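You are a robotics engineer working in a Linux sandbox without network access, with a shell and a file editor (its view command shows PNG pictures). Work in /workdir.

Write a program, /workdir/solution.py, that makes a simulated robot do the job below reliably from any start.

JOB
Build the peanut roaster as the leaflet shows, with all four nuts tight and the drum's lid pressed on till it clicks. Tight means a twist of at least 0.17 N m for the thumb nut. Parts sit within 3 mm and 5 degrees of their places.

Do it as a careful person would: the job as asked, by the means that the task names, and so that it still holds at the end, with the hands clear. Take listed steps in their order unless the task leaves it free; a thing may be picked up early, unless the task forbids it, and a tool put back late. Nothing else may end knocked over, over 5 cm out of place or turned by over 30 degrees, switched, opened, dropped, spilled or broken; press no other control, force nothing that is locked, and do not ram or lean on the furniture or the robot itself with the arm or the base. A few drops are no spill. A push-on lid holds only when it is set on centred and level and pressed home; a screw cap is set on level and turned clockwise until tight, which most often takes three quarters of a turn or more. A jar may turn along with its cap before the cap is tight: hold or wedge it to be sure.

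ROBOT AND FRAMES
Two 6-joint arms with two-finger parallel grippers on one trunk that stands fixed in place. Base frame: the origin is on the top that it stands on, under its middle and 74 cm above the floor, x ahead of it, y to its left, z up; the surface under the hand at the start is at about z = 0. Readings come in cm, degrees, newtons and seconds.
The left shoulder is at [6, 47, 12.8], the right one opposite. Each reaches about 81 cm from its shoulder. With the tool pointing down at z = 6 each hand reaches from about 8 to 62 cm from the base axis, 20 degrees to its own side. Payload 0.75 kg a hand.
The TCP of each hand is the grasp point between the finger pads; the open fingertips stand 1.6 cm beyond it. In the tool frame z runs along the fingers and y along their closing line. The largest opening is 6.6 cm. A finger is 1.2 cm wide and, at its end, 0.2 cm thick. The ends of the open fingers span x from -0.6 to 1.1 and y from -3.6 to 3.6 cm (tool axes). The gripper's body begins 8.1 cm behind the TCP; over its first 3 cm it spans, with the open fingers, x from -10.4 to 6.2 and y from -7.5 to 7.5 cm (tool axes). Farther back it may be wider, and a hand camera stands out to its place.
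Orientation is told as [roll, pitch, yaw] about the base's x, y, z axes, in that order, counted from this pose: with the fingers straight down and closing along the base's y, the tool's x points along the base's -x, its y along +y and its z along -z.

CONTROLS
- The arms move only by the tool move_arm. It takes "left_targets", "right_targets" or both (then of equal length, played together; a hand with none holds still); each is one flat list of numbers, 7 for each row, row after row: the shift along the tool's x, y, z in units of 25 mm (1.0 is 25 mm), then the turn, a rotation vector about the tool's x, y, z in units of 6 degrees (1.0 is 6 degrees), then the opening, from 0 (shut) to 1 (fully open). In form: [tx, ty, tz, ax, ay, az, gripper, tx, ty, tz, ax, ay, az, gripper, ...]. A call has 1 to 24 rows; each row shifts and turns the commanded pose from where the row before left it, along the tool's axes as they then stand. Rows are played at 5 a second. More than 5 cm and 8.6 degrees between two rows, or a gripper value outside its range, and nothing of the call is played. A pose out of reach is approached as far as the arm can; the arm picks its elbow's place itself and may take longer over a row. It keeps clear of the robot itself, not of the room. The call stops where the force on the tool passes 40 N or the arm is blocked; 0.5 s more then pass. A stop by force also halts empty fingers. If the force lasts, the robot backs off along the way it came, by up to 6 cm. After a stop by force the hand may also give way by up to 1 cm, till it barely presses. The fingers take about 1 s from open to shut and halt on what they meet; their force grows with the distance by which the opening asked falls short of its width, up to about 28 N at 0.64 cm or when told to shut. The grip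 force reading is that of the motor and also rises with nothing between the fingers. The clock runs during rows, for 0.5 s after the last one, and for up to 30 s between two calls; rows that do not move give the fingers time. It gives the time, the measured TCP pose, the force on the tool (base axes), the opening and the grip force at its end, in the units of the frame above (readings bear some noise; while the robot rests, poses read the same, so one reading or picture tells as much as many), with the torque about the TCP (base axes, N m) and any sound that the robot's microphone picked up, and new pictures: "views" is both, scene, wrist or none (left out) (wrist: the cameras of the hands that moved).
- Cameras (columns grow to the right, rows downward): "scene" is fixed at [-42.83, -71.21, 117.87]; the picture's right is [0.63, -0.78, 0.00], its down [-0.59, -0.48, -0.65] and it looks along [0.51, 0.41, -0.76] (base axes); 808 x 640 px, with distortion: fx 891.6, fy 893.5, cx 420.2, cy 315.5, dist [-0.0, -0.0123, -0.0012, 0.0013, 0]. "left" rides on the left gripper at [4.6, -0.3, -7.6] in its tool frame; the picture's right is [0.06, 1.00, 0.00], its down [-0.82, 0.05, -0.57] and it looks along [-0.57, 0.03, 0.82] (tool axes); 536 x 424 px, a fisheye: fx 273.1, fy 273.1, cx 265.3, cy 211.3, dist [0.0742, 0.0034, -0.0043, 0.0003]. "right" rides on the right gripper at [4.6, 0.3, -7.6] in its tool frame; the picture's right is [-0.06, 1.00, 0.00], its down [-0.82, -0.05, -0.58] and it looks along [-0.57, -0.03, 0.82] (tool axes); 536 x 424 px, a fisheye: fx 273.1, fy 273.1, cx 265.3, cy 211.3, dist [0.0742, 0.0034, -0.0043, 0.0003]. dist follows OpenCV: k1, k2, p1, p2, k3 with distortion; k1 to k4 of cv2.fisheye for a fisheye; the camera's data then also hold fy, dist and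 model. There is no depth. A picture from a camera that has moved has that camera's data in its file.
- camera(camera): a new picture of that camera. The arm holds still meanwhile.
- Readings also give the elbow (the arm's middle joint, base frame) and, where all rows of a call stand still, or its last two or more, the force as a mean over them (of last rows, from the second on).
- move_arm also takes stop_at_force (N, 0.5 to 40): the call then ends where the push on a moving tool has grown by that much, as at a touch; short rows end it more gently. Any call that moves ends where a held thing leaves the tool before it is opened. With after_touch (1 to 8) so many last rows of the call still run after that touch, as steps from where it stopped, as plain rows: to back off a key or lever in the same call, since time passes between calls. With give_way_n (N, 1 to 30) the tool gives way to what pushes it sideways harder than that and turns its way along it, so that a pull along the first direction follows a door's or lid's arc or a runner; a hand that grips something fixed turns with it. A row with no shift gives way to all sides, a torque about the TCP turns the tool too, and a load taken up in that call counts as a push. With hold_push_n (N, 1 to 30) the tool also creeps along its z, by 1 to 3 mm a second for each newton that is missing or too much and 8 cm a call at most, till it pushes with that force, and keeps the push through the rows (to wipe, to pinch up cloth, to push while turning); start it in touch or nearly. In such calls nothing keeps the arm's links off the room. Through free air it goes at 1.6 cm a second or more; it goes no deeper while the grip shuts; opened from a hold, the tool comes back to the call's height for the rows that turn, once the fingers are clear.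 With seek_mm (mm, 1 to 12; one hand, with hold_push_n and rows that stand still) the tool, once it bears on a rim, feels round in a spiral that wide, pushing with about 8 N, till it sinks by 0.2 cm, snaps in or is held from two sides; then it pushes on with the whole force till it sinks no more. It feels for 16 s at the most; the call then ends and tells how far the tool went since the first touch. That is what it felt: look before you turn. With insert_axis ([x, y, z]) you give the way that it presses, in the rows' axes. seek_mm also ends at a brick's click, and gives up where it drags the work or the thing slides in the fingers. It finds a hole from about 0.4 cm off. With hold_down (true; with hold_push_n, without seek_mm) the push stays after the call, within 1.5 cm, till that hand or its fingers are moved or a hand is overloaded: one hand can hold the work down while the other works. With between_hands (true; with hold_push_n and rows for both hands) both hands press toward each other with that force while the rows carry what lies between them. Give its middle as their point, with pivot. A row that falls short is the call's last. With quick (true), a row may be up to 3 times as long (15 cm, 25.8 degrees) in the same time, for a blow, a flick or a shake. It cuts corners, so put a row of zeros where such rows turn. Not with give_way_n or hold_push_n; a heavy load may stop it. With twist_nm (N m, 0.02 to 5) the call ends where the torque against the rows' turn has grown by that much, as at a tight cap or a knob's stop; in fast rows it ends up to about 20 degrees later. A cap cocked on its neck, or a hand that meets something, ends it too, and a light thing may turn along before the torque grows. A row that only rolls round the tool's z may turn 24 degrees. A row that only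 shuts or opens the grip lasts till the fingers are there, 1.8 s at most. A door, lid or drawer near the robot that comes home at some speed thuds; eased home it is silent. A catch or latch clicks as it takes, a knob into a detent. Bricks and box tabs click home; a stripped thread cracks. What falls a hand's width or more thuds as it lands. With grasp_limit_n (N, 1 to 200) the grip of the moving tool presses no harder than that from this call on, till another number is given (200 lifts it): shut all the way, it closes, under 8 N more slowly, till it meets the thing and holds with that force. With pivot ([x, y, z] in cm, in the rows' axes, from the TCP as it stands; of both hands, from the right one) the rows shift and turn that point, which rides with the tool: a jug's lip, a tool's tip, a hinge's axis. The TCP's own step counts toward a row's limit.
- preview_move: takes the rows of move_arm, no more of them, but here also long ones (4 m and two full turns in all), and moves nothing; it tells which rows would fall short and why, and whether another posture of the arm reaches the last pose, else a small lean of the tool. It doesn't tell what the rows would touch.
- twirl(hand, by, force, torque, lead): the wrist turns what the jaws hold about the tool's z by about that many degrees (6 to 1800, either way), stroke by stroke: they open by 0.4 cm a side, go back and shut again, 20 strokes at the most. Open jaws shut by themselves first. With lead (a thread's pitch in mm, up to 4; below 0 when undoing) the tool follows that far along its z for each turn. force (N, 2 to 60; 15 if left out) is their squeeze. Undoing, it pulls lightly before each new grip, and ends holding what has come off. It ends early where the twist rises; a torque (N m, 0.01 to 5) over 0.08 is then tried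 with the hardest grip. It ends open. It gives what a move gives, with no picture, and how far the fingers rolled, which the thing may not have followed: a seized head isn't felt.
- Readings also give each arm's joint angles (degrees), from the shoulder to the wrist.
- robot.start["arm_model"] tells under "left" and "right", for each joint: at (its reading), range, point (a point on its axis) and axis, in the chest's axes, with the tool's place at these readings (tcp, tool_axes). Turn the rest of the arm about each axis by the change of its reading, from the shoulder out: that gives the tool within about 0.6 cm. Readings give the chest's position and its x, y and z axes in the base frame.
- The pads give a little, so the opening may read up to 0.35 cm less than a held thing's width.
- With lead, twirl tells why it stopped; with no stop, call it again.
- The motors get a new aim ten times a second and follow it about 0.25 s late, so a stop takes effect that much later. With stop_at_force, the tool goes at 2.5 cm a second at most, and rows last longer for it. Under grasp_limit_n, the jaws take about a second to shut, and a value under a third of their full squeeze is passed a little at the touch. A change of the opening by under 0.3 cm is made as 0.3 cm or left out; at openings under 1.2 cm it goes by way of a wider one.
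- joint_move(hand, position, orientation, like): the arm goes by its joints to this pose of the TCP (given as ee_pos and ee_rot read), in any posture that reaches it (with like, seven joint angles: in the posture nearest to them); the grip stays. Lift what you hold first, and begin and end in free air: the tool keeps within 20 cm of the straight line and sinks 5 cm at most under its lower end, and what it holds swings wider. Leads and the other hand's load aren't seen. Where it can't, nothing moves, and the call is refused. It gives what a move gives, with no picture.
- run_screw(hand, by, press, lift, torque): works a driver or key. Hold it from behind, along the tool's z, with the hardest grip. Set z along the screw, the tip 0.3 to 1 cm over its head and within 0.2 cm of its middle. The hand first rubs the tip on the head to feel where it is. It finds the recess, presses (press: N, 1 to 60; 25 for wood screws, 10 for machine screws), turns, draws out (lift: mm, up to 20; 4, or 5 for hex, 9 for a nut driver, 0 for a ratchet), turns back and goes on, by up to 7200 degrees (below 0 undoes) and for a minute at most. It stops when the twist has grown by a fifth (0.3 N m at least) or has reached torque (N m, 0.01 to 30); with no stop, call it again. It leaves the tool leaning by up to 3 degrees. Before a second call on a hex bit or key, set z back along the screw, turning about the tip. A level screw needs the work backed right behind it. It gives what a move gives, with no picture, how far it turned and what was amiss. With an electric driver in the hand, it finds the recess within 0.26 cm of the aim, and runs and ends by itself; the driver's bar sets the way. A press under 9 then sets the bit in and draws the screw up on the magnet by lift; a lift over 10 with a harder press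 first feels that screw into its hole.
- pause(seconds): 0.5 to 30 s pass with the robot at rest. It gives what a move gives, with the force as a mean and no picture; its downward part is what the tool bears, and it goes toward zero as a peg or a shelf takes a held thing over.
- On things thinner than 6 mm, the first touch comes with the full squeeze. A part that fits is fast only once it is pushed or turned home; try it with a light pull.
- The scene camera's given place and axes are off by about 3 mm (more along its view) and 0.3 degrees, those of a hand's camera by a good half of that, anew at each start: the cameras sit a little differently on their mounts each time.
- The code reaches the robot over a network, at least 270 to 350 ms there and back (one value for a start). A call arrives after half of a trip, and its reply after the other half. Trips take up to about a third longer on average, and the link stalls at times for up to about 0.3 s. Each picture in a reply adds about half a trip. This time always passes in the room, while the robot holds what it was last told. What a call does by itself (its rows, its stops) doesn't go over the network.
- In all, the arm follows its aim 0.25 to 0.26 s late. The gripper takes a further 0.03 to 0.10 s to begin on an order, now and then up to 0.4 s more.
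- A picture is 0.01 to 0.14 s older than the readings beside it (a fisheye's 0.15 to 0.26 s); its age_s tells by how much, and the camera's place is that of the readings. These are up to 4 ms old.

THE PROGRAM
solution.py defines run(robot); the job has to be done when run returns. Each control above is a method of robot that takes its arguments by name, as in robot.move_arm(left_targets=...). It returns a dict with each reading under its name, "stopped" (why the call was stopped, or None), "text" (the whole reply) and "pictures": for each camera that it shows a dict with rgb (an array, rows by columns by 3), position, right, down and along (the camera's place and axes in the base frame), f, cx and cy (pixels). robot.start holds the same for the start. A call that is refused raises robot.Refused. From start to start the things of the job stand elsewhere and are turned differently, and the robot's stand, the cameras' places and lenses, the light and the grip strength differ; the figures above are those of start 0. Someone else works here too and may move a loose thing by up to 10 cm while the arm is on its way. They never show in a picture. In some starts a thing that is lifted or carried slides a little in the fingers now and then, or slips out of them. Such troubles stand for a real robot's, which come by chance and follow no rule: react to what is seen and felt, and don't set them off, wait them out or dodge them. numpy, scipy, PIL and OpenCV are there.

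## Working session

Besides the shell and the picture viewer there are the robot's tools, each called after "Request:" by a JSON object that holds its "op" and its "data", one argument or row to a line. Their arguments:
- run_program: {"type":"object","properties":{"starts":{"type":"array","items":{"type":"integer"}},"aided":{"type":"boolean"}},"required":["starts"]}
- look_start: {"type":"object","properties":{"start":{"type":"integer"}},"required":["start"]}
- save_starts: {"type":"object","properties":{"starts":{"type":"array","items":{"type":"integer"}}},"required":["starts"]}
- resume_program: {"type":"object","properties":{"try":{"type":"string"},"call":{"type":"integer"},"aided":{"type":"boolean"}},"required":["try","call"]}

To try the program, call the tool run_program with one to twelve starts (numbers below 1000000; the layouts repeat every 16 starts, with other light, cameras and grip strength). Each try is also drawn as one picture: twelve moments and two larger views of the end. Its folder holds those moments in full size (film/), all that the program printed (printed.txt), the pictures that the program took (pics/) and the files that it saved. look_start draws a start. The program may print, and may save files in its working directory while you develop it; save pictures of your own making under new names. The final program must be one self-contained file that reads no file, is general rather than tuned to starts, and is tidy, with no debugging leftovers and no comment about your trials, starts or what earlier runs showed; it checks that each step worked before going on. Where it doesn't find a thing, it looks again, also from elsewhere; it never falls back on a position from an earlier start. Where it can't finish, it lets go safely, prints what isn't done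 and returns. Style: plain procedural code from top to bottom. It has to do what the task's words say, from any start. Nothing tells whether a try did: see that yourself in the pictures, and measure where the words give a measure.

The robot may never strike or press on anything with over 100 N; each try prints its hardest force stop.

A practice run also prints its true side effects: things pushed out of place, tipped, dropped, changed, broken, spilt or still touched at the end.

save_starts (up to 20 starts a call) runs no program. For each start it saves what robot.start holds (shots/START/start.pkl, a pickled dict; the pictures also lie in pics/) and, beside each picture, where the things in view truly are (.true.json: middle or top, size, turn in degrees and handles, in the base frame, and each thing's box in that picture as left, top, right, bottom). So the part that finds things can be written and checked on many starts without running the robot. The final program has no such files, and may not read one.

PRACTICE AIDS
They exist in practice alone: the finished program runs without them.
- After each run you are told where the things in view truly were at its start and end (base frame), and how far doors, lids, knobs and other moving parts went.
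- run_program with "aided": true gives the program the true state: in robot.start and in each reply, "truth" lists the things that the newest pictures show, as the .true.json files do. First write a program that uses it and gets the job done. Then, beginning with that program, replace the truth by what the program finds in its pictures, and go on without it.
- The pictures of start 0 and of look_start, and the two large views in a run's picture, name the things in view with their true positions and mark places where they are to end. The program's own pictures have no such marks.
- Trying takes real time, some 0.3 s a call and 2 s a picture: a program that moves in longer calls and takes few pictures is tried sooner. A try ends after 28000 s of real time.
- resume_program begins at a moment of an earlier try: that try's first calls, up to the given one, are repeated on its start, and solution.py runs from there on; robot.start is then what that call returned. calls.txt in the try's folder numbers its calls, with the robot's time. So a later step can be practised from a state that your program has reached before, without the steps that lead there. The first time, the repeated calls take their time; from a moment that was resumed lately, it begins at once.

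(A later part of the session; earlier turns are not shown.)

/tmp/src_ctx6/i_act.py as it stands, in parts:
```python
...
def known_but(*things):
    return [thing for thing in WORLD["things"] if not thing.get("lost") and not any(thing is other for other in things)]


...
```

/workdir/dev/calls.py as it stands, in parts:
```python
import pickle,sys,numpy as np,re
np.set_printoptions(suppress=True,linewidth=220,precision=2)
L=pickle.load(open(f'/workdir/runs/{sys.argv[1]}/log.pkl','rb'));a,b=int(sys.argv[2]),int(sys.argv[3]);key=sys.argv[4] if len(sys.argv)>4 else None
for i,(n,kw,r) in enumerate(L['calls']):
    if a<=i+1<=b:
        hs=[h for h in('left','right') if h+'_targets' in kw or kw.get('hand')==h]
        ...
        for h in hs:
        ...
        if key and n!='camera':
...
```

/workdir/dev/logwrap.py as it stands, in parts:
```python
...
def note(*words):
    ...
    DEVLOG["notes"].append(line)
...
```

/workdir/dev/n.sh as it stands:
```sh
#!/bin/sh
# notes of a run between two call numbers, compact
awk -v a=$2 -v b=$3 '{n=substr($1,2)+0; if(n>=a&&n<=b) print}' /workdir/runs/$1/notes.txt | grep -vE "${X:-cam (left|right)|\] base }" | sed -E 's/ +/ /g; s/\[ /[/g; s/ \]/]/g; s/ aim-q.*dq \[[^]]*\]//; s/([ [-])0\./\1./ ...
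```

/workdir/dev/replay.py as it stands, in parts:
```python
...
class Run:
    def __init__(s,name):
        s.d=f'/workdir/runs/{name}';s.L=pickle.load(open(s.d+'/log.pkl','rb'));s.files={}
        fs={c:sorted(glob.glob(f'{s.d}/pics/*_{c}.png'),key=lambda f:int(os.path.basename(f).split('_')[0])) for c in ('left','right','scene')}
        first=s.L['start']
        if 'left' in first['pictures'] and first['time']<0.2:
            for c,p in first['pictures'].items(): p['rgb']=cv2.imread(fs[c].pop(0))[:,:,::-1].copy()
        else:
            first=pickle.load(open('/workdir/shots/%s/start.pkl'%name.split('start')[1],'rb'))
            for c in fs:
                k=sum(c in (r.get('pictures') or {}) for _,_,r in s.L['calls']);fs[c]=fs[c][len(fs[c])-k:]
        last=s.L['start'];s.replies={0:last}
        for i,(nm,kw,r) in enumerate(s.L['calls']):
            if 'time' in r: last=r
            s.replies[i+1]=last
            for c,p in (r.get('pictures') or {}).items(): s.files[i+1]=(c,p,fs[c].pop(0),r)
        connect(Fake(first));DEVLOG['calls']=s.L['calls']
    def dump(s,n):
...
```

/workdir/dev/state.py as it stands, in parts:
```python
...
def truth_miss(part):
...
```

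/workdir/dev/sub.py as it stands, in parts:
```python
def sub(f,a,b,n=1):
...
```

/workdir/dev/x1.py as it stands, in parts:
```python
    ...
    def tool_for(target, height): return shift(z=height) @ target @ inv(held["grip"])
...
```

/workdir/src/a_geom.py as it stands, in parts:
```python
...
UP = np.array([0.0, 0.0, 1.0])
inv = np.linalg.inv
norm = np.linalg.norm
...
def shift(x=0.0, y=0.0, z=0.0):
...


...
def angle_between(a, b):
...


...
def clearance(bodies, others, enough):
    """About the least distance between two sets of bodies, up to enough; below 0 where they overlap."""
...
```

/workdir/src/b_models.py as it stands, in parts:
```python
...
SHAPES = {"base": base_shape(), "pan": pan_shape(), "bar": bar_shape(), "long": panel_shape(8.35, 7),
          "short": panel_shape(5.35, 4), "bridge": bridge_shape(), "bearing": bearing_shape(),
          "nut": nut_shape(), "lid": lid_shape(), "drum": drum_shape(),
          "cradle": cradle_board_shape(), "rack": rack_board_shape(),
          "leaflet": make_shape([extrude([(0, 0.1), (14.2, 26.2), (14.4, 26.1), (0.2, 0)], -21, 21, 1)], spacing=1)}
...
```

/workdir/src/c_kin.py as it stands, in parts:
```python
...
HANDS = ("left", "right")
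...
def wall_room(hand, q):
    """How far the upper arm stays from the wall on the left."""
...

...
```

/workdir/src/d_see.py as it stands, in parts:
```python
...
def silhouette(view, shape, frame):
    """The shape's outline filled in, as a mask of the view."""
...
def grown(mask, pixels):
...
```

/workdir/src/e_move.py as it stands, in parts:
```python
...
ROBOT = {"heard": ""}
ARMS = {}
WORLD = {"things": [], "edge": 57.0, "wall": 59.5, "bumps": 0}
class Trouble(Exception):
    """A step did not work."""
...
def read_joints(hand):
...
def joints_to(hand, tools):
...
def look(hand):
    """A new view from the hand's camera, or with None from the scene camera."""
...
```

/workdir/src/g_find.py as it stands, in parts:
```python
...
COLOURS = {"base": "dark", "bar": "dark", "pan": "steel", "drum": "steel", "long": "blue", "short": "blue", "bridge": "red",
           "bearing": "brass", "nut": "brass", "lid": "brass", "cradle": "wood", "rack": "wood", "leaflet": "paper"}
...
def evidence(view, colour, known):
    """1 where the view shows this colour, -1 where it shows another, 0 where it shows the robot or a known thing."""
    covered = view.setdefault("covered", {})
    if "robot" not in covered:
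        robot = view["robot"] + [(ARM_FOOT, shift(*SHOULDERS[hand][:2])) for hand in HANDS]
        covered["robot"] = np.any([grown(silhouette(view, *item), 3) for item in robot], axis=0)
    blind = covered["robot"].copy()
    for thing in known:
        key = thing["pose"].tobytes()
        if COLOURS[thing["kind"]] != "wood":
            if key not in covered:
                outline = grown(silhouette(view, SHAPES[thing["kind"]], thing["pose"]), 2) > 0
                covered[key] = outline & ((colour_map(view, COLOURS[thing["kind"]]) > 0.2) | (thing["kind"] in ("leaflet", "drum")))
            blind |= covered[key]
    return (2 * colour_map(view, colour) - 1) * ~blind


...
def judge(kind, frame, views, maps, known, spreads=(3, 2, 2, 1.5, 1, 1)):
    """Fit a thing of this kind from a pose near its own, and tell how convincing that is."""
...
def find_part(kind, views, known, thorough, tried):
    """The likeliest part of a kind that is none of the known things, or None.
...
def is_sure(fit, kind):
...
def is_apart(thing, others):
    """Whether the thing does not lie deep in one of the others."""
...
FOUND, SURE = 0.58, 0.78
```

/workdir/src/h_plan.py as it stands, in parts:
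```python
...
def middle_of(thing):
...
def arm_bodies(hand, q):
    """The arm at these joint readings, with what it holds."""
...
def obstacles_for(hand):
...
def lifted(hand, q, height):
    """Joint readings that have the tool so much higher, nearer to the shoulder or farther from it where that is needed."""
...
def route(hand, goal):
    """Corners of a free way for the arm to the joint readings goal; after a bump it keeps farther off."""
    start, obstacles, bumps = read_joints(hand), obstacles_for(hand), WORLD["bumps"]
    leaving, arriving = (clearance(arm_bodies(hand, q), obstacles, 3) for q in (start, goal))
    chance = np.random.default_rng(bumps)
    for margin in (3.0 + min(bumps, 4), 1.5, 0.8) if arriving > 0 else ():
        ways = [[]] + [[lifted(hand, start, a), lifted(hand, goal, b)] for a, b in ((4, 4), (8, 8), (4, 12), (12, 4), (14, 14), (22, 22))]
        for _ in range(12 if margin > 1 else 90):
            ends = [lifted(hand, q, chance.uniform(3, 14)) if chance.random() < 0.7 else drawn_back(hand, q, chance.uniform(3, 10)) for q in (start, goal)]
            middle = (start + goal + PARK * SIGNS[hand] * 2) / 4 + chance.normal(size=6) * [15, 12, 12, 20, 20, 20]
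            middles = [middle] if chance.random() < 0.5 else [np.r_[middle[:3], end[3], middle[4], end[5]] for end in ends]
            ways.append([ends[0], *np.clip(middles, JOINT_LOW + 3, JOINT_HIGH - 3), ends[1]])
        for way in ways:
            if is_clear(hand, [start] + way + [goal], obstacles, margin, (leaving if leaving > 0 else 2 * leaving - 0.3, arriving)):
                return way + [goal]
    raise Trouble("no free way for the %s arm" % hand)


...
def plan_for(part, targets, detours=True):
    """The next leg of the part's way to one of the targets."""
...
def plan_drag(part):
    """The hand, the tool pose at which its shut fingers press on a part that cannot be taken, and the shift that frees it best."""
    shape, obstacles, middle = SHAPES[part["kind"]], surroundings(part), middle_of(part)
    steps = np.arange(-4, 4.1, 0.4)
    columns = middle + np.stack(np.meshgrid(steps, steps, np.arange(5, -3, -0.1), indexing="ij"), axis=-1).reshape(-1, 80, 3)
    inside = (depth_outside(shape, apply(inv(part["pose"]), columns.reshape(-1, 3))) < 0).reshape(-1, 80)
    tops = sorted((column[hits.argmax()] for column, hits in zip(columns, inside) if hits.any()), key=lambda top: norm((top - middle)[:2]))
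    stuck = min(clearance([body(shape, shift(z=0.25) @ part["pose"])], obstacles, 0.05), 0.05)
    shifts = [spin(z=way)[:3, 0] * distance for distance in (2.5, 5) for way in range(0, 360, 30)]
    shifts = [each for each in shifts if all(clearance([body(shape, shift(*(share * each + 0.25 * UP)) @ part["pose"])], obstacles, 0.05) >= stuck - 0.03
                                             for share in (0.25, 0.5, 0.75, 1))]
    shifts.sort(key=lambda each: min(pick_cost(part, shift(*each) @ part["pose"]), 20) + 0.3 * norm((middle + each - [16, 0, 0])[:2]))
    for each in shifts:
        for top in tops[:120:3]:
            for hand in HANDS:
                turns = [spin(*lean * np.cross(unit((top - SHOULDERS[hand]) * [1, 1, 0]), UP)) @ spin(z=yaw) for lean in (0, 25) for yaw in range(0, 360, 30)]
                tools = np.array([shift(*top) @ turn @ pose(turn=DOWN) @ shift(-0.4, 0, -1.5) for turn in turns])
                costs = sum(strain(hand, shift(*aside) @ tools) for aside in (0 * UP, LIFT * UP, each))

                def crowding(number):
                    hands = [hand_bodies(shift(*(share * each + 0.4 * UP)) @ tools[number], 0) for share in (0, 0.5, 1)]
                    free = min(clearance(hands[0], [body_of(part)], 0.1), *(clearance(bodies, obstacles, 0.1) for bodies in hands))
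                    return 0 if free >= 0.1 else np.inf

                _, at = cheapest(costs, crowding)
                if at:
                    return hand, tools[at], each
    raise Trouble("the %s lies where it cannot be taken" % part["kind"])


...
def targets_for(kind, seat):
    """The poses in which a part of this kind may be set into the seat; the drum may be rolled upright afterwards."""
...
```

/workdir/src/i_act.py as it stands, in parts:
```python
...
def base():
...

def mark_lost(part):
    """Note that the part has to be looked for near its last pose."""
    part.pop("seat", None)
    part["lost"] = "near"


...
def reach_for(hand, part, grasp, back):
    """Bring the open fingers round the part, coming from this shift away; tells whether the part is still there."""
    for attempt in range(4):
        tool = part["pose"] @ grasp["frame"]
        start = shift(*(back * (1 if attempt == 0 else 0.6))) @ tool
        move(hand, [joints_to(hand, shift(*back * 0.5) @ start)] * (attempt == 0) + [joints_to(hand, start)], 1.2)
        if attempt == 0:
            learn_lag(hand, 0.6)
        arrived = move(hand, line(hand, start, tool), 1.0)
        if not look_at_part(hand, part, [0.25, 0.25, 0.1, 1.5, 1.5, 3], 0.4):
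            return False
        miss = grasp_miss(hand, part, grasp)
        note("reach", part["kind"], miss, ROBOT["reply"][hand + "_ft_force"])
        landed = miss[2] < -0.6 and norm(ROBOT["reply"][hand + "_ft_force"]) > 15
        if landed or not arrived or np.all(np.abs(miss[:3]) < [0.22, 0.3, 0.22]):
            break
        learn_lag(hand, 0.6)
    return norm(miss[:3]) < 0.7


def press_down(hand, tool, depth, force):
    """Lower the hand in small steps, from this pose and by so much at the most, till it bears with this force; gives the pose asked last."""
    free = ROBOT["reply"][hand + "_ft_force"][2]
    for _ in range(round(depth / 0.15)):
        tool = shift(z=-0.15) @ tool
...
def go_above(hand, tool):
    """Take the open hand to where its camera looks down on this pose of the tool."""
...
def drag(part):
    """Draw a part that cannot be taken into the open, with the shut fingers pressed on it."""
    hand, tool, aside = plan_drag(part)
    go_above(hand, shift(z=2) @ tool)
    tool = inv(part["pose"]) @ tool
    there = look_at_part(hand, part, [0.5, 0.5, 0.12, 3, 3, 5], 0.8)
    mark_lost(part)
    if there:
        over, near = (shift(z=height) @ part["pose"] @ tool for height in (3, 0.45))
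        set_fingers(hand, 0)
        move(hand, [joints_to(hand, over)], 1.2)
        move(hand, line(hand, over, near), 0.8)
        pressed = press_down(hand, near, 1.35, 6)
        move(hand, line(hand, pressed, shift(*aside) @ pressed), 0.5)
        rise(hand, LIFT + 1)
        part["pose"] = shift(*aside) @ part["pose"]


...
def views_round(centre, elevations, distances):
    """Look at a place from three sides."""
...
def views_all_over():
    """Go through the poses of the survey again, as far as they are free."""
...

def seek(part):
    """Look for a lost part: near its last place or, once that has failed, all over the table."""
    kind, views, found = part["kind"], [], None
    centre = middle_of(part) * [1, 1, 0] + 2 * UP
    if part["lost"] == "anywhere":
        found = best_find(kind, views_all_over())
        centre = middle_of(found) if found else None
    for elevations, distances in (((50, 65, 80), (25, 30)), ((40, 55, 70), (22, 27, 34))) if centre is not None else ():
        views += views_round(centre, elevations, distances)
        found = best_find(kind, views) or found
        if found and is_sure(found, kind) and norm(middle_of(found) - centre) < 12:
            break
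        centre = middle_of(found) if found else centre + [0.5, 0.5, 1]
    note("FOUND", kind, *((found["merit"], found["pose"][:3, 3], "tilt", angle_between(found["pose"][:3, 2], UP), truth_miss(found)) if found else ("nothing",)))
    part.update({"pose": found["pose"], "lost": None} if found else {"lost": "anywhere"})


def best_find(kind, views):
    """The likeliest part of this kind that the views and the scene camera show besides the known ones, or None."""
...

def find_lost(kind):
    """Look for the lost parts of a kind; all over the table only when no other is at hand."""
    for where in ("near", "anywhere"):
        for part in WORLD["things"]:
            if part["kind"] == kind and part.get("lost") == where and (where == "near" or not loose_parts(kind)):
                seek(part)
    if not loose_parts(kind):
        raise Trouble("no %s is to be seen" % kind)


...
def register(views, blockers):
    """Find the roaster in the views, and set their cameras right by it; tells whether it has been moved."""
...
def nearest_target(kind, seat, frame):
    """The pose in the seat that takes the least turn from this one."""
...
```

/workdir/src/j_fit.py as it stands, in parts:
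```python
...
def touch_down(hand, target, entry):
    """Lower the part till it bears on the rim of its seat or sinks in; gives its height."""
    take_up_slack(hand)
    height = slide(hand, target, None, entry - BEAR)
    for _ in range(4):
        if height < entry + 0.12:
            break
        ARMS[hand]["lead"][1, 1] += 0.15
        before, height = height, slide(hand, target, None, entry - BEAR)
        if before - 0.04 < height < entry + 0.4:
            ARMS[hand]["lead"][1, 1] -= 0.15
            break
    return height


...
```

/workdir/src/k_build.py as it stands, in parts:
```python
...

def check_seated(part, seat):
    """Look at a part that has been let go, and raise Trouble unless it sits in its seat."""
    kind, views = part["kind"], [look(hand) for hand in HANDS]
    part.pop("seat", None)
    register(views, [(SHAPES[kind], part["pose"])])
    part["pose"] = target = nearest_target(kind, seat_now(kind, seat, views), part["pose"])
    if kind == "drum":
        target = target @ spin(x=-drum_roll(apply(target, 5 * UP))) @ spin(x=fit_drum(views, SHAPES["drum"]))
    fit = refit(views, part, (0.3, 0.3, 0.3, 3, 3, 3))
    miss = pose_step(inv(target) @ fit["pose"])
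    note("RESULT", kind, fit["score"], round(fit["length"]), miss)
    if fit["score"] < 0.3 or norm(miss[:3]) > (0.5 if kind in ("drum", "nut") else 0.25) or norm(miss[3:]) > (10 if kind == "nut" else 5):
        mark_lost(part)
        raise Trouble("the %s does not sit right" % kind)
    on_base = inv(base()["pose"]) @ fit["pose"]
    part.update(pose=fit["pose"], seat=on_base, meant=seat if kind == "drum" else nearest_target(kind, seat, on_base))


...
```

```bash
cd /workdir && rm -rf /workdir/cache/src_ctx9 && cp -r src cache/src_ctx9 && cat dev/sub.py && cat > /tmp/e.py <<'E'
exec(open('dev/sub.py').read())
s=open('src/i_act.py').read()
a=s.index('def seek(part):');b=s.index('def find_lost(kind):')
s=s[:a]+'''def best_find(kind, views, known, likely=None):
    """The likeliest part of this kind that the views and the scene camera show besides the known things, or None."""
    found = [judge(kind, likely, views, [evidence(view, COLOURS[kind], known) for view in views], known)] if likely is not None else []
    found, views = [fit for fit in found if fit["merit"] > FOUND and is_apart(fit, known)], views + [look(None)]
    for thorough in (False, True):
        if not thorough or not any(is_sure(fit, kind) for fit in found):
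            found += filter(None, [find_part(kind, views, known, thorough, {})])
    return max(found, key=lambda fit: fit["merit"], default=None)


def look_near(part, known):
    """Look round the place where a part is thought to be; gives what is found, or None."""
    kind, views, found = part["kind"], [], None
    centre = middle_of(part) * [1, 1, 0] + 2 * UP
    for elevations, distances in (((50, 65, 80), (25, 30)), ((40, 55, 70), (22, 27, 34))):
        views += views_round(centre, elevations, distances)
        found = best_find(kind, views, known, part["pose"]) or found
        if found and is_sure(found, kind) and norm(middle_of(found) - centre) < 12:
            break
        centre = middle_of(found) if found else centre + [0.5, 0.5, 1]
    return found


def seek(part):
    """Look for a lost part near its last place; all over the table too, where it does not show clearly or has often been missed."""
    kind = part["kind"]
    found = look_near(part, known_but()) if part["lost"] == "near" else None
    if not found or not is_sure(found, kind) or len(part.get("misses", [])) % 4 == 3:
        known = known_but() + [found] * bool(found)
        other = best_find(kind, views_all_over(), known)
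        other = other and (look_near(other, known) or other)
        if other and (not found or is_sure(other, kind) or other["merit"] > found["merit"]):
            found = other
    note("FOUND", kind, *((found["merit"], found["pose"][:3, 3], "tilt", angle_between(found["pose"][:3, 2], UP), truth_miss(found)) if found else ("nothing",)))
    part.update({"pose": found["pose"], "lost": None} if found else {"lost": "anywhere"})


'''+s[b:]
open('src/i_act.py','w').write(s)
sub('i','''    hand, tool, aside = plan_drag(part)
    go_above(hand, shift(z=2) @ tool)
''','''    plan = plan_drag(part)
    if plan is None:
        part.setdefault("misses", []).append(part["pose"])
        mark_lost(part)
        raise Trouble("the %s lies where it cannot be taken" % part["kind"])
    hand, tool, aside = plan
    go_above(hand, shift(z=2) @ tool)
''')
sub('h','''                    return hand, tools[at], each
    raise Trouble("the %s lies where it cannot be taken" % part["kind"])''','''                    return hand, tools[at], each
    return None''')
sub('h','''and the shift that frees it best."""''','''and the shift that frees it best; or None."""''')
sub('k','''def check_seated(part, seat):
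    """Look at a part that has been let go, and raise Trouble unless it sits in its seat."""
    kind, views = part["kind"], [look(hand) for hand in HANDS]
    part.pop("seat", None)
    register(views''','''def sits_right(part, seat, views):
    """Whether the views show the part in its seat; if so it counts as mounted from now on."""
    kind = part["kind"]
    register(views''')
sub('k','''        mark_lost(part)
        raise Trouble("the %s does not sit right" % kind)
    on_base = inv(base()["pose"]) @ fit["pose"]
    part.update(pose=fit["pose"], seat=on_base, meant=seat if kind == "drum" else nearest_target(kind, seat, on_base))
''','''        return False
    on_base = inv(base()["pose"]) @ fit["pose"]
    part.update(pose=fit["pose"], seat=on_base, meant=seat if kind == "drum" else nearest_target(kind, seat, on_base))
    return True


def check_seated(part, seat):
    """Look at a part that has been let go, in doubt from other sides too, and raise Trouble unless it sits in its seat."""
    part.pop("seat", None)
    views = [look(hand) for hand in HANDS]
    if not sits_right(part, seat, views) and not sits_right(part, seat, views_round(middle_of(part), (30, 45, 60), (22, 27)) or views):
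        mark_lost(part)
        raise Trouble("the %s does not sit right" % part["kind"])
''')
sub('g','''    blind = covered["robot"].copy()
    for thing in known:
        key = thing["pose"].tobytes()
        if COLOURS[thing["kind"]] != "wood":
            if key not in covered:
                outline = grown(silhouette(view, SHAPES[thing["kind"]], thing["pose"]), 2) > 0
''','''    blind, pans = covered["robot"].copy(), [thing["pose"] for thing in known if thing["kind"] == "pan" and "seat" in thing]
    for thing in known:
        key = thing["pose"].tobytes()
        if COLOURS[thing["kind"]] != "wood":
            if key not in covered:
                outline = grown(silhouette(view, SHAPES[thing["kind"]], thing["pose"]), 2) > 0
                for frame in pans if thing["kind"] == "base" else ():
                    outline &= silhouette(view, SHAPES["pan"], frame) == 0
''')
sub('j','''        if height < entry + 0.12:
            break
        ARMS''','''        if height < entry + 0.12 or height > entry + 0.8 and ROBOT["reply"][hand + "_ft_force"][2] > 18:
            break
        ARMS''')
E
python /tmp/e.py; grep -h "FOUND" runs/02[1-4]*/notes.txt | cut -c1-110; W=150 dev/n.sh 024_start7 1040 1085
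```

```text
def sub(f,a,b,n=1):
    f='/workdir/src/'+[x for x in __import__('os').listdir('/workdir/src') if x[0]==f][0] if len(f)==1 else f
    s=open(f).read();assert s.count(a)>=1,(f,a);open(f,'w').write(s.replace(a,b) if n==0 else s.replace(a,b,n))
[707 1913s] FOUND drum 0.69 [46.49 34.79  7.84] tilt 0.62 true [-0.1 -0.2  0.1] tilt 0
[767 2052s] FOUND lid 0.75 [13.9  -5.41  0.07] tilt 1.43 
[911 1504s] FOUND nut 0.86 [15.72  4.47 -0.03] tilt 0.96 
[578 1047s] FOUND nut 0.91 [18.93 10.14 -0.02] tilt 1.61 
[919 1637s] FOUND nut 0.83 [18.63 -2.8  -0.13] tilt 3.84 true [ 0.   0.1 -0.2] tilt 0
[392 691s] FOUND long 1.03 [ 9.23 -0.53  0.06] tilt 88.44 true [ 0.3  0.3 -0.1] tilt 90
[1006 1682s] FOUND drum 0.80 [54.09 35.33  5.63] tilt 3.57 true [ 0.3 -0.1 -0.1] tilt 3
[322 595s] FOUND bridge 0.87 [ 45.69 -38.11   1.19] tilt 0.36 true [0.1 0.  0.2] tilt 0
[547 1008s] FOUND nut 0.87 [13.67 21.32 -0.1 ] tilt 2.61 true [ 0.2  0.  -0.1] tilt 0
[853 1543s] FOUND nut 0.95 [34.72 38.42  0.98] tilt 1.99 
[1051 1890s] FOUND bearing 0.84 [19.01 37.99  0.01] tilt 0.35 true [0.2 0.1 0. ] tilt 0
[1067 1918s] FOUND bearing 0.84 [18.95 38.06 -0.05] tilt 1.63 true [ 0.1  0.1 -0.1] tilt 0
[1084 1950s] FOUND bearing 0.84 [18.98 38.07 -0.02] tilt 1.77 true [ 0.2  0.1 -0. ] tilt 0
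[1105 1988s] FOUND bearing 0.83 [18.96 38.07 -0.03] tilt 1.38 true [ 0.1  0.1 -0. ] tilt 0
[298 538s] FOUND short 0.87 [ 42.59 -28.29   1.03] tilt 2.15 true [ 0.4  0.  -0. ] tilt 2
[343 615s] FOUND bridge 0.97 [ 24.66 -35.06   1.08] tilt 0.29 true [ 0.4 -0.   0.1] tilt 0
[582 1028s] FOUND nut 0.85 [21.13 -5.59 -0.03] tilt 1.68 
[1180 1976s] FOUND bearing 0.88 [26.2  49.03  1.09] tilt 89.27 true [ 0. -0.  0.] tilt 90
[1195 1999s] FOUND bearing 0.87 [25.99 49.23  1.05] tilt 89.37 true [ 0.1 -0.  -0. ] tilt 90
[1210 2022s] FOUND bearing 0.86 [25.73 49.38  1.1 ] tilt 89.48 true [0.1 0.  0. ] tilt 90
[1225 2045s] FOUND bearing 0.87 [25.63 49.49  1.07] tilt 89.97 true [ 0. -0. -0.] tilt 90
[1240 2068s] FOUND bearing 0.87 [25.45 49.66  1.11] tilt 90.79 true [ 0.1  0.  -0. ] tilt 90
[1255 2092s] FOUND bearing 0.88 [25.25 49.8   1.09] tilt 89.88 true [ 0. -0. -0.] tilt 90
[1270 2116s] FOUND bearing 0.85 [25.33 49.69  1.13] tilt 91.19 true [ 0.1 -0.  -0. ] tilt 90
[1285 2140s] FOUND bearing 0.87 [25.32 49.61  1.1 ] tilt 89.70 true [ 0. -0.  0.] tilt 90
[1300 2163s] FOUND bearing 0.86 [25.19 49.78  1.03] tilt 90.92 true [ 0.1  0.1 -0.1] tilt 90
[1315 2187s] FOUND bearing 0.87 [25.2  49.63  1.06] tilt 89.86 true [ 0. -0. -0.] tilt 90
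[1330 2210s] FOUND bearing 0.87 [25.26 49.53  1.09] tilt 90.36 true [ 0.1 -0.  -0. ] tilt 90
[1345 2234s] FOUND bearing 0.88 [25.25 49.5   1.13] tilt 89.47 true [ 0.1 -0.1  0. ] tilt 90
[1360 2257s] FOUND bearing 0.87 [25.15 49.55  1.08] tilt 90.57 true [ 0.1 -0.  -0. ] tilt 90
[1377 2289s] FOUND bearing 0.91 [25.13 49.54  1.11] tilt 90.27 true [ 0.1 -0.   0. ] tilt 90
[1393 2320s] FOUND bearing 0.90 [25.02 49.66  1.12] tilt 90.19 true [ 0.1 -0.   0. ] tilt 90
[1409 2350s] FOUND bearing 0.91 [25.01 49.66  1.12] tilt 90.35 true [ 0.1 -0.   0. ] tilt 90
[1425 2381s] FOUND bearing 0.91 [25.05 49.61  1.08] tilt 90.65 true [-0.  -0.1 -0. ] tilt 90
[1441 2412s] FOUND bearing 0.90 [25.01 49.63  1.09] tilt 90.40 true [ 0.1 -0.1 -0. ] tilt 90
[1457 2442s] FOUND bearing 0.92 [25.05 49.58  1.11] tilt 90.20 true [ 0. -0.  0.] tilt 90
[1473 2474s] FOUND bearing 0.90 [25.04 49.6   1.07] tilt 90.45 true [-0.  0. -0.] tilt 90
[1489 2505s] FOUND bearing 0.90 [25.14 49.45  1.15] tilt 89.99 true [ 0.  -0.   0.1] tilt 90
[1504 2528s] FOUND bearing 0.87 [25.08 49.55  1.07] tilt 89.58 true [ 0.  -0.1 -0. ] tilt 90
[1519 2553s] FOUND bearing 0.87 [24.79 49.81  1.06] tilt 89.41 true [ 0.  0. -0.] tilt 90
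[1536 2586s] FOUND bearing 0.90 [24.71 49.87  1.07] tilt 90.67 true [ 0.1 -0.  -0. ] tilt 90
[1551 2611s] FOUND bearing 0.89 [24.53 50.01  1.09] tilt 89.88 true [ 0.1  0.  -0. ] tilt 90
[1568 2644s] FOUND bearing 0.89 [24.46 50.08  1.13] tilt 90.46 true [0. 0. 0.] tilt 90
[1583 2669s] FOUND bearing 0.88 [24.45 50.12  1.11] tilt 89.68 true [ 0.1 -0.1  0. ] tilt 90
[1600 2701s] FOUND bearing 0.90 [24.4  50.12  1.06] tilt 90.23 true [ 0.1 -0.1 -0. ] tilt 90
[1615 2726s] FOUND bearing 0.87 [24.25 50.32  1.09] tilt 90.15 true [ 0.1  0.1 -0. ] tilt 90
[78 157s] FOUND bar 0.91 [18.67 -0.38  0.36] tilt 89.00 true [ 0.  0. -0.] tilt 90
[501 945s] FOUND bridge 0.85 [ 36.39 -48.05   1.88] tilt 99.91 true [ 0.3  0.  -0. ] tilt 100
[865 1589s] FOUND nut 0.87 [16.52 38.01 -0.06] tilt 1.71 
[879 1612s] FOUND nut 0.86 [16.49 38.02 -0.08] tilt 2.15 
[895 1639s] FOUND nut 0.87 [16.51 37.88 -0.01] tilt 4.32 
[909 1661s] FOUND nut 0.87 [16.52 37.91 -0.04] tilt 3.43 
[923 1688s] FOUND nut 0.84 [16.51 37.99 -0.07] tilt 1.87 
[1113 2020s] FOUND nut 0.87 [16.48 37.99 -0.07] tilt 1.70 
[1128 2049s] FOUND nut 0.86 [16.52 38.   -0.09] tilt 0.98 
[1143 2081s] FOUND nut 0.78 [16.51 37.89 -0.04] tilt 4.58 
[1309 2376s] FOUND bearing 0.86 [34.63 14.65  1.09] tilt 88.94 true [0. 0. 0.] tilt 90
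[1350 2454s] FOUND bearing 0.86 [34.24 14.98  1.08] tilt 90.16 true [ 0.1  0.1 -0. ] tilt 90
[1366 2492s] FOUND bearing 0.78 [34.27 14.9   1.09] tilt 89.59 true [ 0.1  0.1 -0. ] tilt 90
[1382 2533s] FOUND bearing 0.82 [34.31 14.86  1.11] tilt 89.74 true [0.  0.1 0. ] tilt 90
[1397 2565s] FOUND bearing 0.85 [34.31 14.66  1.06] tilt 89.98 true [ 0.  0. -0.] tilt 90
[1412 2599s] FOUND bearing 0.85 [34.33 14.65  1.1 ] tilt 90.08 true [0.1 0.1 0. ] tilt 90
[1428 2638s] FOUND bearing 0.79 [34.4  14.48  1.11] tilt 89.49 true [0.  0.1 0. ] tilt 90
[1437 2663s] FOUND bearing 0.79 [34.42 14.43  1.05] tilt 88.98 true [ 0.   0.1 -0. ] tilt 90
[1452 2698s] FOUND bearing 0.79 [34.43 14.36  1.09] tilt 89.71 true [ 0.1  0.1 -0. ] tilt 90
[1461 2722s] FOUND bearing 0.79 [34.42 14.34  1.08] tilt 89.15 true [ 0.1  0.  -0. ] tilt 90
[1476 2756s] FOUND bearing 0.79 [34.5  14.31  1.09] tilt 89.86 true [ 0.   0.1 -0. ] tilt 90
[1486 2786s] FOUND bearing 0.78 [34.47 14.26  1.08] tilt 89.70 true [ 0.  0. -0.] tilt 90
[1508 2840s] FOUND bearing 0.76 [34.25 14.39  1.12] tilt 90.16 true [0.1 0.1 0. ] tilt 90
[1517 2876s] FOUND bearing 0.78 [34.25 14.36  1.08] tilt 89.59 true [ 0.1  0.  -0. ] tilt 90
[1533 2915s] FOUND bearing 0.80 [34.25 14.45  1.1 ] tilt 89.59 true [-0.   0.1  0. ] tilt 90
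[1548 2951s] FOUND bearing 0.79 [34.36 14.41  1.1 ] tilt 90.18 true [ 0.1  0.1 -0. ] tilt 90
[1558 2982s] FOUND bearing 0.79 [34.29 14.35  1.07] tilt 88.63 true [0. 0. 0.] tilt 90
[1580 3038s] FOUND bearing 0.76 [34.39 14.31  1.13] tilt 89.14 true [0.  0.1 0. ] tilt 90
[1589 3071s] FOUND bearing 0.80 [34.37 14.28  1.09] tilt 89.78 true [ 0.  0. -0.] tilt 90
[1611 3127s] FOUND bearing 0.73 [34.36 14.35  1.19] tilt 89.71 true [0.1 0.1 0.1] tilt 90
[1620 3161s] FOUND bearing 0.79 [34.33 14.31  1.07] tilt 89.30 true [ 0.1  0.  -0. ] tilt 90
[1635 3196s] FOUND bearing 0.81 [34.44 14.19  1.12] tilt 89.71 true [0.1 0.1 0. ] tilt 90
[1644 3219s] FOUND bearing 0.80 [34.46 14.16  1.08] tilt 89.54 true [ 0.1  0.1 -0. ] tilt 90
[1668 3276s] FOUND bearing 0.78 [34.46 14.17  1.1 ] tilt 89.69 true [0.1 0.1 0. ] tilt 90
[1677 3308s] FOUND bearing 0.81 [34.48 14.16  1.05] tilt 89.61 true [ 0.1  0.1 -0. ] tilt 90
[1699 3361s] FOUND bearing 0.77 [34.46 14.2   1.12] tilt 89.37 true [0.1 0.1 0. ] tilt 90
[1708 3393s] FOUND bearing 0.79 [34.44 14.18  1.04] tilt 88.81 true [ 0.1  0.1 -0. ] tilt 90
[1723 3428s] FOUND bearing 0.79 [34.48 14.2   1.12] tilt 89.77 true [0.  0.1 0. ] tilt 90
[1733 3455s] FOUND bearing 0.79 [34.47 14.19  1.08] tilt 88.98 true [0.  0.1 0. ] tilt 90
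[1742 3484s] FOUND bearing 0.81 [34.48 14.15  1.09] tilt 89.53 true [ 0.  0. -0.] tilt 90
[874 1503s] FOUND nut 0.92 [15.63  4.56 -0.01] tilt 2.29 true [ 0.  -0.  -0.1] tilt 0
[132 255s] FOUND bar 0.74 [ 43.39 -21.36   2.05] tilt 172.34 true [-2.4 12.9 -0.9] tilt 0
[243 458s] FOUND bar 0.93 [ 11.85 -10.84  -0.18] tilt 2.75 true [ 0.4 -0.  -0.2] tilt 0
[356 704s] FOUND bar 0.86 [ 11.45 -11.06   1.82] tilt 1.03 true [ 0.3 -0.1 -0.2] tilt 0
[468 907s] FOUND bar 0.89 [46.81  2.91  0.47] tilt 95.17 true [13.7  5.1 -2.6] tilt 0
[1146 1972s] FOUND lid 0.68 [21.63 44.13  1.03] tilt 26.37 
[48 101s] FOUND pan 0.97 [30.27 39.27  0.93] tilt 0.56 true [-0.3 -0.1 -0.1] tilt 0
[377 672s] FOUND nut 0.84 [16.35 11.14 -0.06] tilt 0.98 
[40 69s] FOUND bar 0.90 [ 31.36 -10.07  -0.04] tilt 2.71 true [ 0.3 -0.  -0. ] tilt 0
[415 751s] FOUND nut 0.72 [ 4.49 -7.77  1.12] tilt 90.57 
[98 173s] FOUND bar 0.92 [ 19.76 -17.51   0.38] tilt 87.81 true [ 0.1 -0.   0. ] tilt 90
[177 317s] FOUND long 0.89 [ 42.22 -22.42   0.98] tilt 1.90 true [ 0.2  0.1 -0.1] tilt 2
[229 415s] FOUND long 0.92 [ 40.3  -17.91   1.62] tilt 86.17 true [ 0.2  0.1 -0.1] tilt 94
[1042 1791s] q [-49.07 23.27 71.19 -4.92 85.83 -48.8]
[1044 1791s] held bearing .53 1147 grip change [. -.01 -.03 .05 .28 .27] []
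[1044 1791s] off [-.14 -.01 3.8 -.42 .14 .05]
[1045 1796s] near [.01 .13 2.8 .17 .06 .1] [-.06 -.07 -.75 .26 .13 -.21]
[1046 1798s] slide None 1.80 -> [-.01 .05 1.84 .56 .58 -.08] F [-1.4, 1.5, .9] ([11.8, 14.7], 1, 87.0)
[1047 1800s] home [.06 -.04 .15 .22 .2 -.07] [1.1, -1.2, .4] ([10.1, 13.0], 1, 87.0)
[1048 1801s] home [.05 .01 .02 -.06 . -.22] [2.6, -3.9, 3.7] ([10.0, 12.8], 1, 87.0)
[1050 1801s] held bearing .57 923 grip change [-.02 -.01 -.03 .04 -.18 -.16] []
[1050 1801s] off [.06 .02 .01 -.1 -.17 .23]
[1054 1806s] RESULT bearing .56 955 [.01 . .02 .16 -.2 .26]
[1055 1809s] CHECKPOINT ('done', 'bearing')
[1055 1809s] PICK drum left [53.18 37.75 5.05] 3.19 final w 4.06
[1057 1812s] look drum merit .87 .64 moved [.05 .02 -.06 -1.47 .24 .23]
[1060 1817s] look drum merit .81 .60 moved [-.03 .02 .05 .22 .33 -.18]
[1060 1817s] reach drum [.19 -.04 .13 .13 -.35 .04] [-.1, -.8, 1.5]
[1061 1820s] shut drum 3.92 32.80
[1065 1836s] TROUBLE no free way for the left arm
[1067 1851s] TROUBLE no free way for the left arm
[1069 1866s] TROUBLE no free way for the left arm
[1071 1880s] TROUBLE no free way for the left arm
[1077 1912s] q [-49.14 30.59 53.56 -21.84 86.3 56.17]
[1079 1912s] held drum .39 2886 grip change [-.26 -.04 .06 -.19 -5.05 1.28] [.42 .25 .45]
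[1079 1912s] off [.6 -.19 2.6 -.9 -4.57 -1.16]
[1080 1916s] q [-50.26 32.39 47.59 -17.76 92.03 52.57]
[1082 1916s] held drum .46 2822 grip change [.01 .02 .01 1.37 -.26 .89] []
[1082 1916s] off [-.19 -.07 3.63 -.81 -.44 -1.16]
[1083 1920s] near [-.02 .06 1.53 -.32 .31 -.11] [-.25 -1.93 -1.81 .06 .37 -.51]
[1084 1923s] slide None 1.15 -> [.1 -.06 1.26 -.5 .34 -.1] F [1.2, -1.7, -1.4] ([5.8, 18.9], 1, -94.0)
[1085 1924s] slide None .61 -> [-.03 -.02 .96 -.81 .7 .19] F [-2.9, 3.1, -5.0] ([5.6, 18.5], 1, -94.0)
```

```bash
cd /workdir && cat > /tmp/e.py <<'E'
exec(open('dev/sub.py').read())
sub('i','''or other["merit"] > found["merit"]):''','''or other["merit"] > found["merit"] + 0.04):''')
s=open('dev/replay.py').read()
s=s.replace("""        if 'left' in first['pictures'] and first['time']<0.2:""","""        if not fs['left']:
            first=pickle.load(open('/workdir/shots/%d/start.pkl'%(int(name.split('start')[1])%16),'rb'));fs={c:['']*9999 for c in fs}
        elif 'left' in first['pictures'] and first['time']<0.2:""")
open('dev/replay.py','w').write(s)
E
python /tmp/e.py; python dev/calls.py 024_start7 1061 1078 | cut -c1-200; cat > /tmp/a.py <<'E'
exec(open('dev/replay.py').read())
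import time
R=Run('024_start7');R.dump(1065)
part=ARMS['left']['held']['part'];seat=shift(z=11.3)
plan=plan_for(part,targets_for('drum',base()['pose']@seat))
hand='left';target=plan['target']
hover = joints_to(hand, tool_for(hand, shift(z=3) @ target));above = lifted(hand, hover, 2.5)
print(plan['cost'],read_joints('left'),above,read_joints('right'))
ob=obstacles_for(hand)
for q in (read_joints(hand),above):
    print(clearance(arm_bodies(hand,q),ob,3),wall_room(hand,q),[(i,round(clearance(arm_bodies(hand,q),[o],3),2)) for i,o in enumerate(ob) if clearance(arm_bodies(hand,q),[o],3)<3])
print([t['kind'] for t in known_but(part)])
for b in range(4):
    WORLD['bumps']=b;t=time.time()
    try: print(np.array(route(hand,above)))
    except Trouble as e: print(e)
    print(time.time()-t)
for a,b in ((4,4),(8,8),(14,14),(22,22)): print(a,b,lifted(hand,read_joints(hand),a),lifted(hand,above,b))
E
python /tmp/a.py
```

```text
1061 move_arm 1819.6 {'left_targets': 1} [] 
     left [52.94, 37.4, 10.43] [5.0, -22.1, 100.3] F [1.7, -0.8, 2.2] T [0.03, 0.05, 0.04] w 3.92 32.8 [18.4, 37.4, 0.0, 60.5, -16.8, 97.2, 119.8]
1062 move_arm 1821.4 {'left_targets': 5} [] 
     left [52.93, 37.35, 15.36] [6.3, -21.9, 98.8] F [-4.6, 2.1, -6.3] T [-0.12, -0.09, -0.05] w 3.92 32.6 [18.3, 37.3, 0.0, 51.3, -17.0, 106.8, 115.5]
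1063 move_arm 1825.1 {'right_targets': 14} [] 
     right [33.53, -42.08, 23.38] [0.1, 0.0, 10.2] F [3.7, 1.1, 1.1] T [0.08, -0.11, -0.01] w 6.61 0.0 [10.1, -15.0, 0.0, 105.0, 0.1, 90.1, -0.1]
1064 move_arm 1829.0 {'right_targets': 13} [] 
     right [22.02, -5.65, 20.58] [-2.0, -41.9, 23.4] F [-0.4, -4.1, -1.4] T [-0.08, 0.03, -0.08] w 6.61 0.1 [84.6, 3.3, 0.0, 100.1, -42.5, 62.8, 77.4]
1065 move_arm 1836.2 {'right_targets': 13} [] 
     right [33.53, -41.99, 23.36] [-0.2, 0.0, 9.9] F [4.1, 0.4, 0.8] T [-0.01, -0.14, -0.01] w 6.61 0.1 [10.4, -15.0, 0.0, 105.0, -0.2, 90.0, 0.5]
1066 move_arm 1843.7 {'right_targets': 13} [] 
     right [22.41, -5.25, 20.47] [-2.1, -41.8, 23.3] F [-1.1, -3.0, -0.4] T [-0.09, 0.03, -0.06] w 6.61 0.1 [84.0, 4.2, 0.0, 99.1, -42.3, 62.7, 76.8]
1067 move_arm 1850.8 {'right_targets': 13} [] 
     right [33.55, -41.96, 23.45] [-0.3, 0.0, 10.0] F [3.4, 0.9, 0.2] T [-0.06, -0.08, -0.05] w 6.61 0.0 [10.5, -15.0, 0.0, 104.8, -0.3, 90.2, 0.5]
1068 move_arm 1858.4 {'right_targets': 13} [] 
     right [22.23, -5.52, 20.81] [-2.2, -41.8, 23.7] F [-1.0, -4.7, -0.6] T [-0.09, 0.04, -0.08] w 6.61 0.1 [84.2, 3.5, 0.0, 99.3, -42.1, 63.1, 76.3]
1069 move_arm 1865.6 {'right_targets': 13} [] 
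     right [33.7, -42.02, 23.3] [-0.4, -0.2, 9.8] F [4.3, -0.2, 1.6] T [-0.01, -0.07, -0.02] w 6.61 0.0 [10.4, -14.8, 0.0, 104.9, -0.4, 89.8, 0.6]
1070 move_arm 1873.0 {'right_targets': 13} [] 
     right [22.63, -5.14, 20.75] [-1.8, -41.8, 23.4] F [-1.2, -3.7, -0.7] T [-0.11, 0.04, -0.05] w 6.61 0.1 [83.6, 4.2, 0.0, 98.6, -41.9, 62.6, 76.0]
1071 move_arm 1880.0 {'right_targets': 13} [] 
     right [33.67, -42.04, 23.37] [-0.3, 0.2, 10.2] F [4.5, 0.7, 0.6] T [-0.04, -0.11, -0.04] w 6.61 0.0 [10.3, -14.6, 0.0, 104.6, -0.3, 90.3, 0.1]
1072 move_arm 1887.6 {'right_targets': 13} [] 
     right [22.65, -5.17, 20.73] [-2.3, -41.9, 23.7] F [-1.1, -3.2, -0.9] T [-0.09, 0.03, -0.08] w 6.61 0.0 [83.7, 4.3, 0.0, 98.5, -42.2, 62.8, 76.0]
1073 move_arm 1894.6 {'right_targets': 13} [] 
     right [33.68, -41.9, 23.44] [-0.3, 0.2, 9.8] F [3.8, 1.5, 1.4] T [-0.05, -0.11, 0.0] w 6.61 0.0 [10.7, -14.5, 0.0, 104.4, -0.3, 90.5, 0.8]
1074 move_arm 1902.3 {'left_targets': 24} [] 
     left [31.22, 30.18, 32.45] [-13.1, 9.3, -41.9] F [3.9, -2.0, -1.3] T [0.02, -0.01, -0.01] w 3.91 31.9 [26.9, -0.6, 0.0, 73.6, 11.8, 118.9, -9.3]
1075 move_arm 1905.8 {'left_targets': 13} [] 
     left [35.09, 1.99, 22.55] [-4.8, -23.2, -105.4] F [6.5, -7.8, -1.5] T [0.08, 0.11, -0.05] w 3.91 31.3 [49.1, 31.1, 0.0, 48.5, 21.9, 91.2, -55.1]
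1076 move_arm 1910.7 {'right_targets': 16} [] 
     right [22.61, -5.31, 20.68] [-2.1, -41.9, 23.2] F [0.4, 0.1, 2.1] T [-0.11, 0.06, -0.09] w 6.61 0.2 [83.8, 4.2, 0.0, 98.8, -42.3, 63.0, 76.6]
1077 move_arm 1912.2 {'left_targets': 3} [] 
     left [35.33, 1.76, 20.38] [-4.5, -23.4, -104.8] F [7.2, -7.3, -2.7] T [0.13, 0.11, 0.0] w 3.91 31.6 [49.1, 30.7, 0.0, 53.4, 21.8, 86.4, -56.2]
1078 camera None {'camera': 'left'}  
1.4995102512943053 [ -18.32   37.33   51.18   17.01  106.88 -115.58] [-49.13  31.44  46.52 -21.92  91.72  54.35] [ 10.46 -15.01 104.99  -0.2   90.02   0.56]
0.0022445486995437136 16.154410955887307 [(9, np.float64(0.0))]
1.103785267174823 17.082569184926363 [(15, np.float64(1.57)), (16, np.float64(1.49)), (18, np.float64(1.1)), (19, np.float64(1.18))]
['base', 'leaflet', 'rack', 'cradle', 'long', 'long', 'short', 'short', 'pan', 'bridge', 'bridge', 'lid', 'bearing', 'bearing', 'nut', 'nut', 'nut', 'nut', 'bar', 'bar', 'bar', 'bar']
no free way for the left arm
6.720788955688477
[[ -18.32   37.33   51.18   17.01  106.88 -115.58]
 [ -30.54   -0.83   49.22   17.01   72.63 -115.58]
 [ -30.54   -0.83   49.22  -22.81   72.63   49.39]
 [ -48.84   34.61   26.03  -22.81  108.33   49.39]
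 [ -49.13   31.44   46.52  -21.92   91.72   54.35]]
3.723177671432495
[[ -19.91   18.63   54.98   19.15  121.22 -110.82]
 [ -47.86   25.47   27.15  -24.04  116.2    47.5 ]
 [ -49.13   31.44   46.52  -21.92   91.72   54.35]]
0.15459394454956055
[[ -19.9    42.83   34.14   18.41  118.14 -112.35]
 [ -33.26   -2.58   64.4    18.41   58.36 -112.35]
 [ -33.26   -2.58   64.4   -21.92   58.36   54.35]
 [ -49.13   31.44   46.52  -21.92   91.72   54.35]
 [ -49.13   31.44   46.52  -21.92   91.72   54.35]]
3.7845191955566406
4 4 [ -18.3    38.7    41.06   18.24  114.96 -111.99] [-49.12  36.69  29.18 -22.33 103.27  50.77]
8 8 [ -18.61   34.65   40.44   19.1   119.37 -110.19] [-48.7   31.26  30.49 -22.74 107.31  49.87]
14 14 [ -19.91   18.63   54.98   19.15  121.22 -110.82] [-47.86  25.47  27.15 -24.04 116.2   47.5 ]
22 22 [ -18.32   37.33   51.18   17.01  106.88 -115.58] [-49.13  31.44  46.52 -21.92  91.72  54.35]
```

```bash
cd /workdir && cat > /tmp/e.py <<'E'
exec(open('dev/sub.py').read())
sub('h','''    chance = np.random.default_rng(bumps)
''','''    chance = np.random.default_rng(round(10 * ROBOT["reply"]["time"]))
''')
sub('h','''(leaving if leaving > 0 else 2 * leaving - 0.3, arriving)''','''(min(leaving, 2 * leaving - 0.3) - 0.4 * (leaving < 0.4 and margin < 1), arriving)''')
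E
python /tmp/e.py; python /tmp/a.py | tail -22; W=170 dev/n.sh 024_start9 850 868; python dev/calls.py 024_start9 856 861 | cut -c1-200
```

```text
 [ -24.29    2.48   81.9   -22.29   85.72   51.21]
 [ -48.99   33.4    33.5   -22.29  102.33   51.21]
 [ -49.13   31.44   46.52  -21.92   91.72   54.35]]
3.7303977012634277
[[ -18.77   33.03   39.44   19.68  121.81 -109.12]
 [ -18.3     9.22   53.92   -7.86  102.05  -44.75]
 [ -48.38   28.92   28.86  -23.22  111.18   48.85]
 [ -49.13   31.44   46.52  -21.92   91.72   54.35]]
0.34776926040649414
[[ -19.91   18.63   54.98   19.15  121.22 -110.82]
 [ -47.86   25.47   27.15  -24.04  116.2    47.5 ]
 [ -49.13   31.44   46.52  -21.92   91.72   54.35]]
0.16111040115356445
[[ -18.77   33.03   39.44   19.68  121.81 -109.12]
 [ -18.3     9.22   53.92   -7.86  102.05  -44.75]
 [ -48.38   28.92   28.86  -23.22  111.18   48.85]
 [ -49.13   31.44   46.52  -21.92   91.72   54.35]]
0.2892892360687256
4 4 [ -18.3    38.7    41.06   18.24  114.96 -111.99] [-49.12  36.69  29.18 -22.33 103.27  50.77]
8 8 [ -18.61   34.65   40.44   19.1   119.37 -110.19] [-48.7   31.26  30.49 -22.74 107.31  49.87]
14 14 [ -19.91   18.63   54.98   19.15  121.22 -110.82] [-47.86  25.47  27.15 -24.04 116.2   47.5 ]
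22 22 [ -18.32   37.33   51.18   17.01  106.88 -115.58] [-49.13  31.44  46.52 -21.92  91.72  54.35]
[851 1500s] look nut merit .94 .63 moved [-.01 .03 -.03 -1.23 .29 .1]
[854 1505s] look nut merit .85 .58 moved [.12 .04 .06 -1.33 1.11 .69]
[854 1505s] reach nut [-.04 .1 -.26 .67 1.96 .53] [-4.3, -9.9, 35.8]
[857 1508s] look nut merit .85 .59 moved [.05 .02 .02 -.23 .12 .03]
[857 1508s] reach nut [-.01 .07 -.25 -.33 .48 -.03] [-3.7, -10.7, 35.0]
[859 1510s] STOPPED move_arm stopped in row 3 (left hand): the force on the tool passed its limit at 45 N (the readings are from after the stop); the commanded pose is no
[860 1512s] look nut merit .89 .59 moved [-.12 .04 .11 .15 .82 .52]
[860 1512s] reach nut [.24 .03 -.26 -.05 .75 1.7] [2.0, -.1, 4.0]
[861 1515s] shut nut 2.11 32.80
[868 1532s] held nut .61 326 grip change [.01 -.11 .26 .08 -1.98 -.1] [.38]
856 move_arm 1508.4 {'left_targets': 3} [] 
     left [19.21, 44.85, 2.29] [-27.4, -16.7, -178.7] F [-3.7, -10.7, 35.0] T [-0.44, 0.08, 0.0] w 3.09 0.0 [31.2, -4.6, 0.0, 147.5, -15.9, 66.5, -141.4]
857 camera None {'camera': 'left'}  
858 move_arm 1510.4 {'left_targets': 2} [] 
     left [19.4, 44.62, 3.29] [-28.0, -17.3, -177.8] F [-0.4, -0.6, -3.2] T [-0.05, -0.1, -0.03] w 3.21 0.1 [31.3, -5.4, 0.0, 145.8, -15.3, 69.8, -141.7]
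859 move_arm 1512.5 {'left_targets': 3} ['stops so far: 1, the hardest at 45 N', 'stopped in row 3 (left hand): the force on the tool passed its limit at 45 N (the readings are from after the stop); t
     left [19.38, 44.96, 2.35] [-27.5, -17.3, -179.4] F [2.0, -0.1, 4.0] T [-0.14, -0.12, 0.03] w 3.15 0.0 [30.9, -4.2, 0.0, 147.1, -16.2, 66.8, -142.5]
860 camera None {'camera': 'left'}  
861 move_arm 1514.7 {'left_targets': 1} ['stops so far: 1, the hardest at 45 N'] 
     left [19.26, 45.04, 2.49] [-27.7, -17.7, -179.2] F [-1.7, 0.6, 0.0] T [-0.06, -0.06, -0.03] w 2.11 32.8 [30.9, -4.4, 0.0, 147.1, -16.0, 67.4, -142.6]
```

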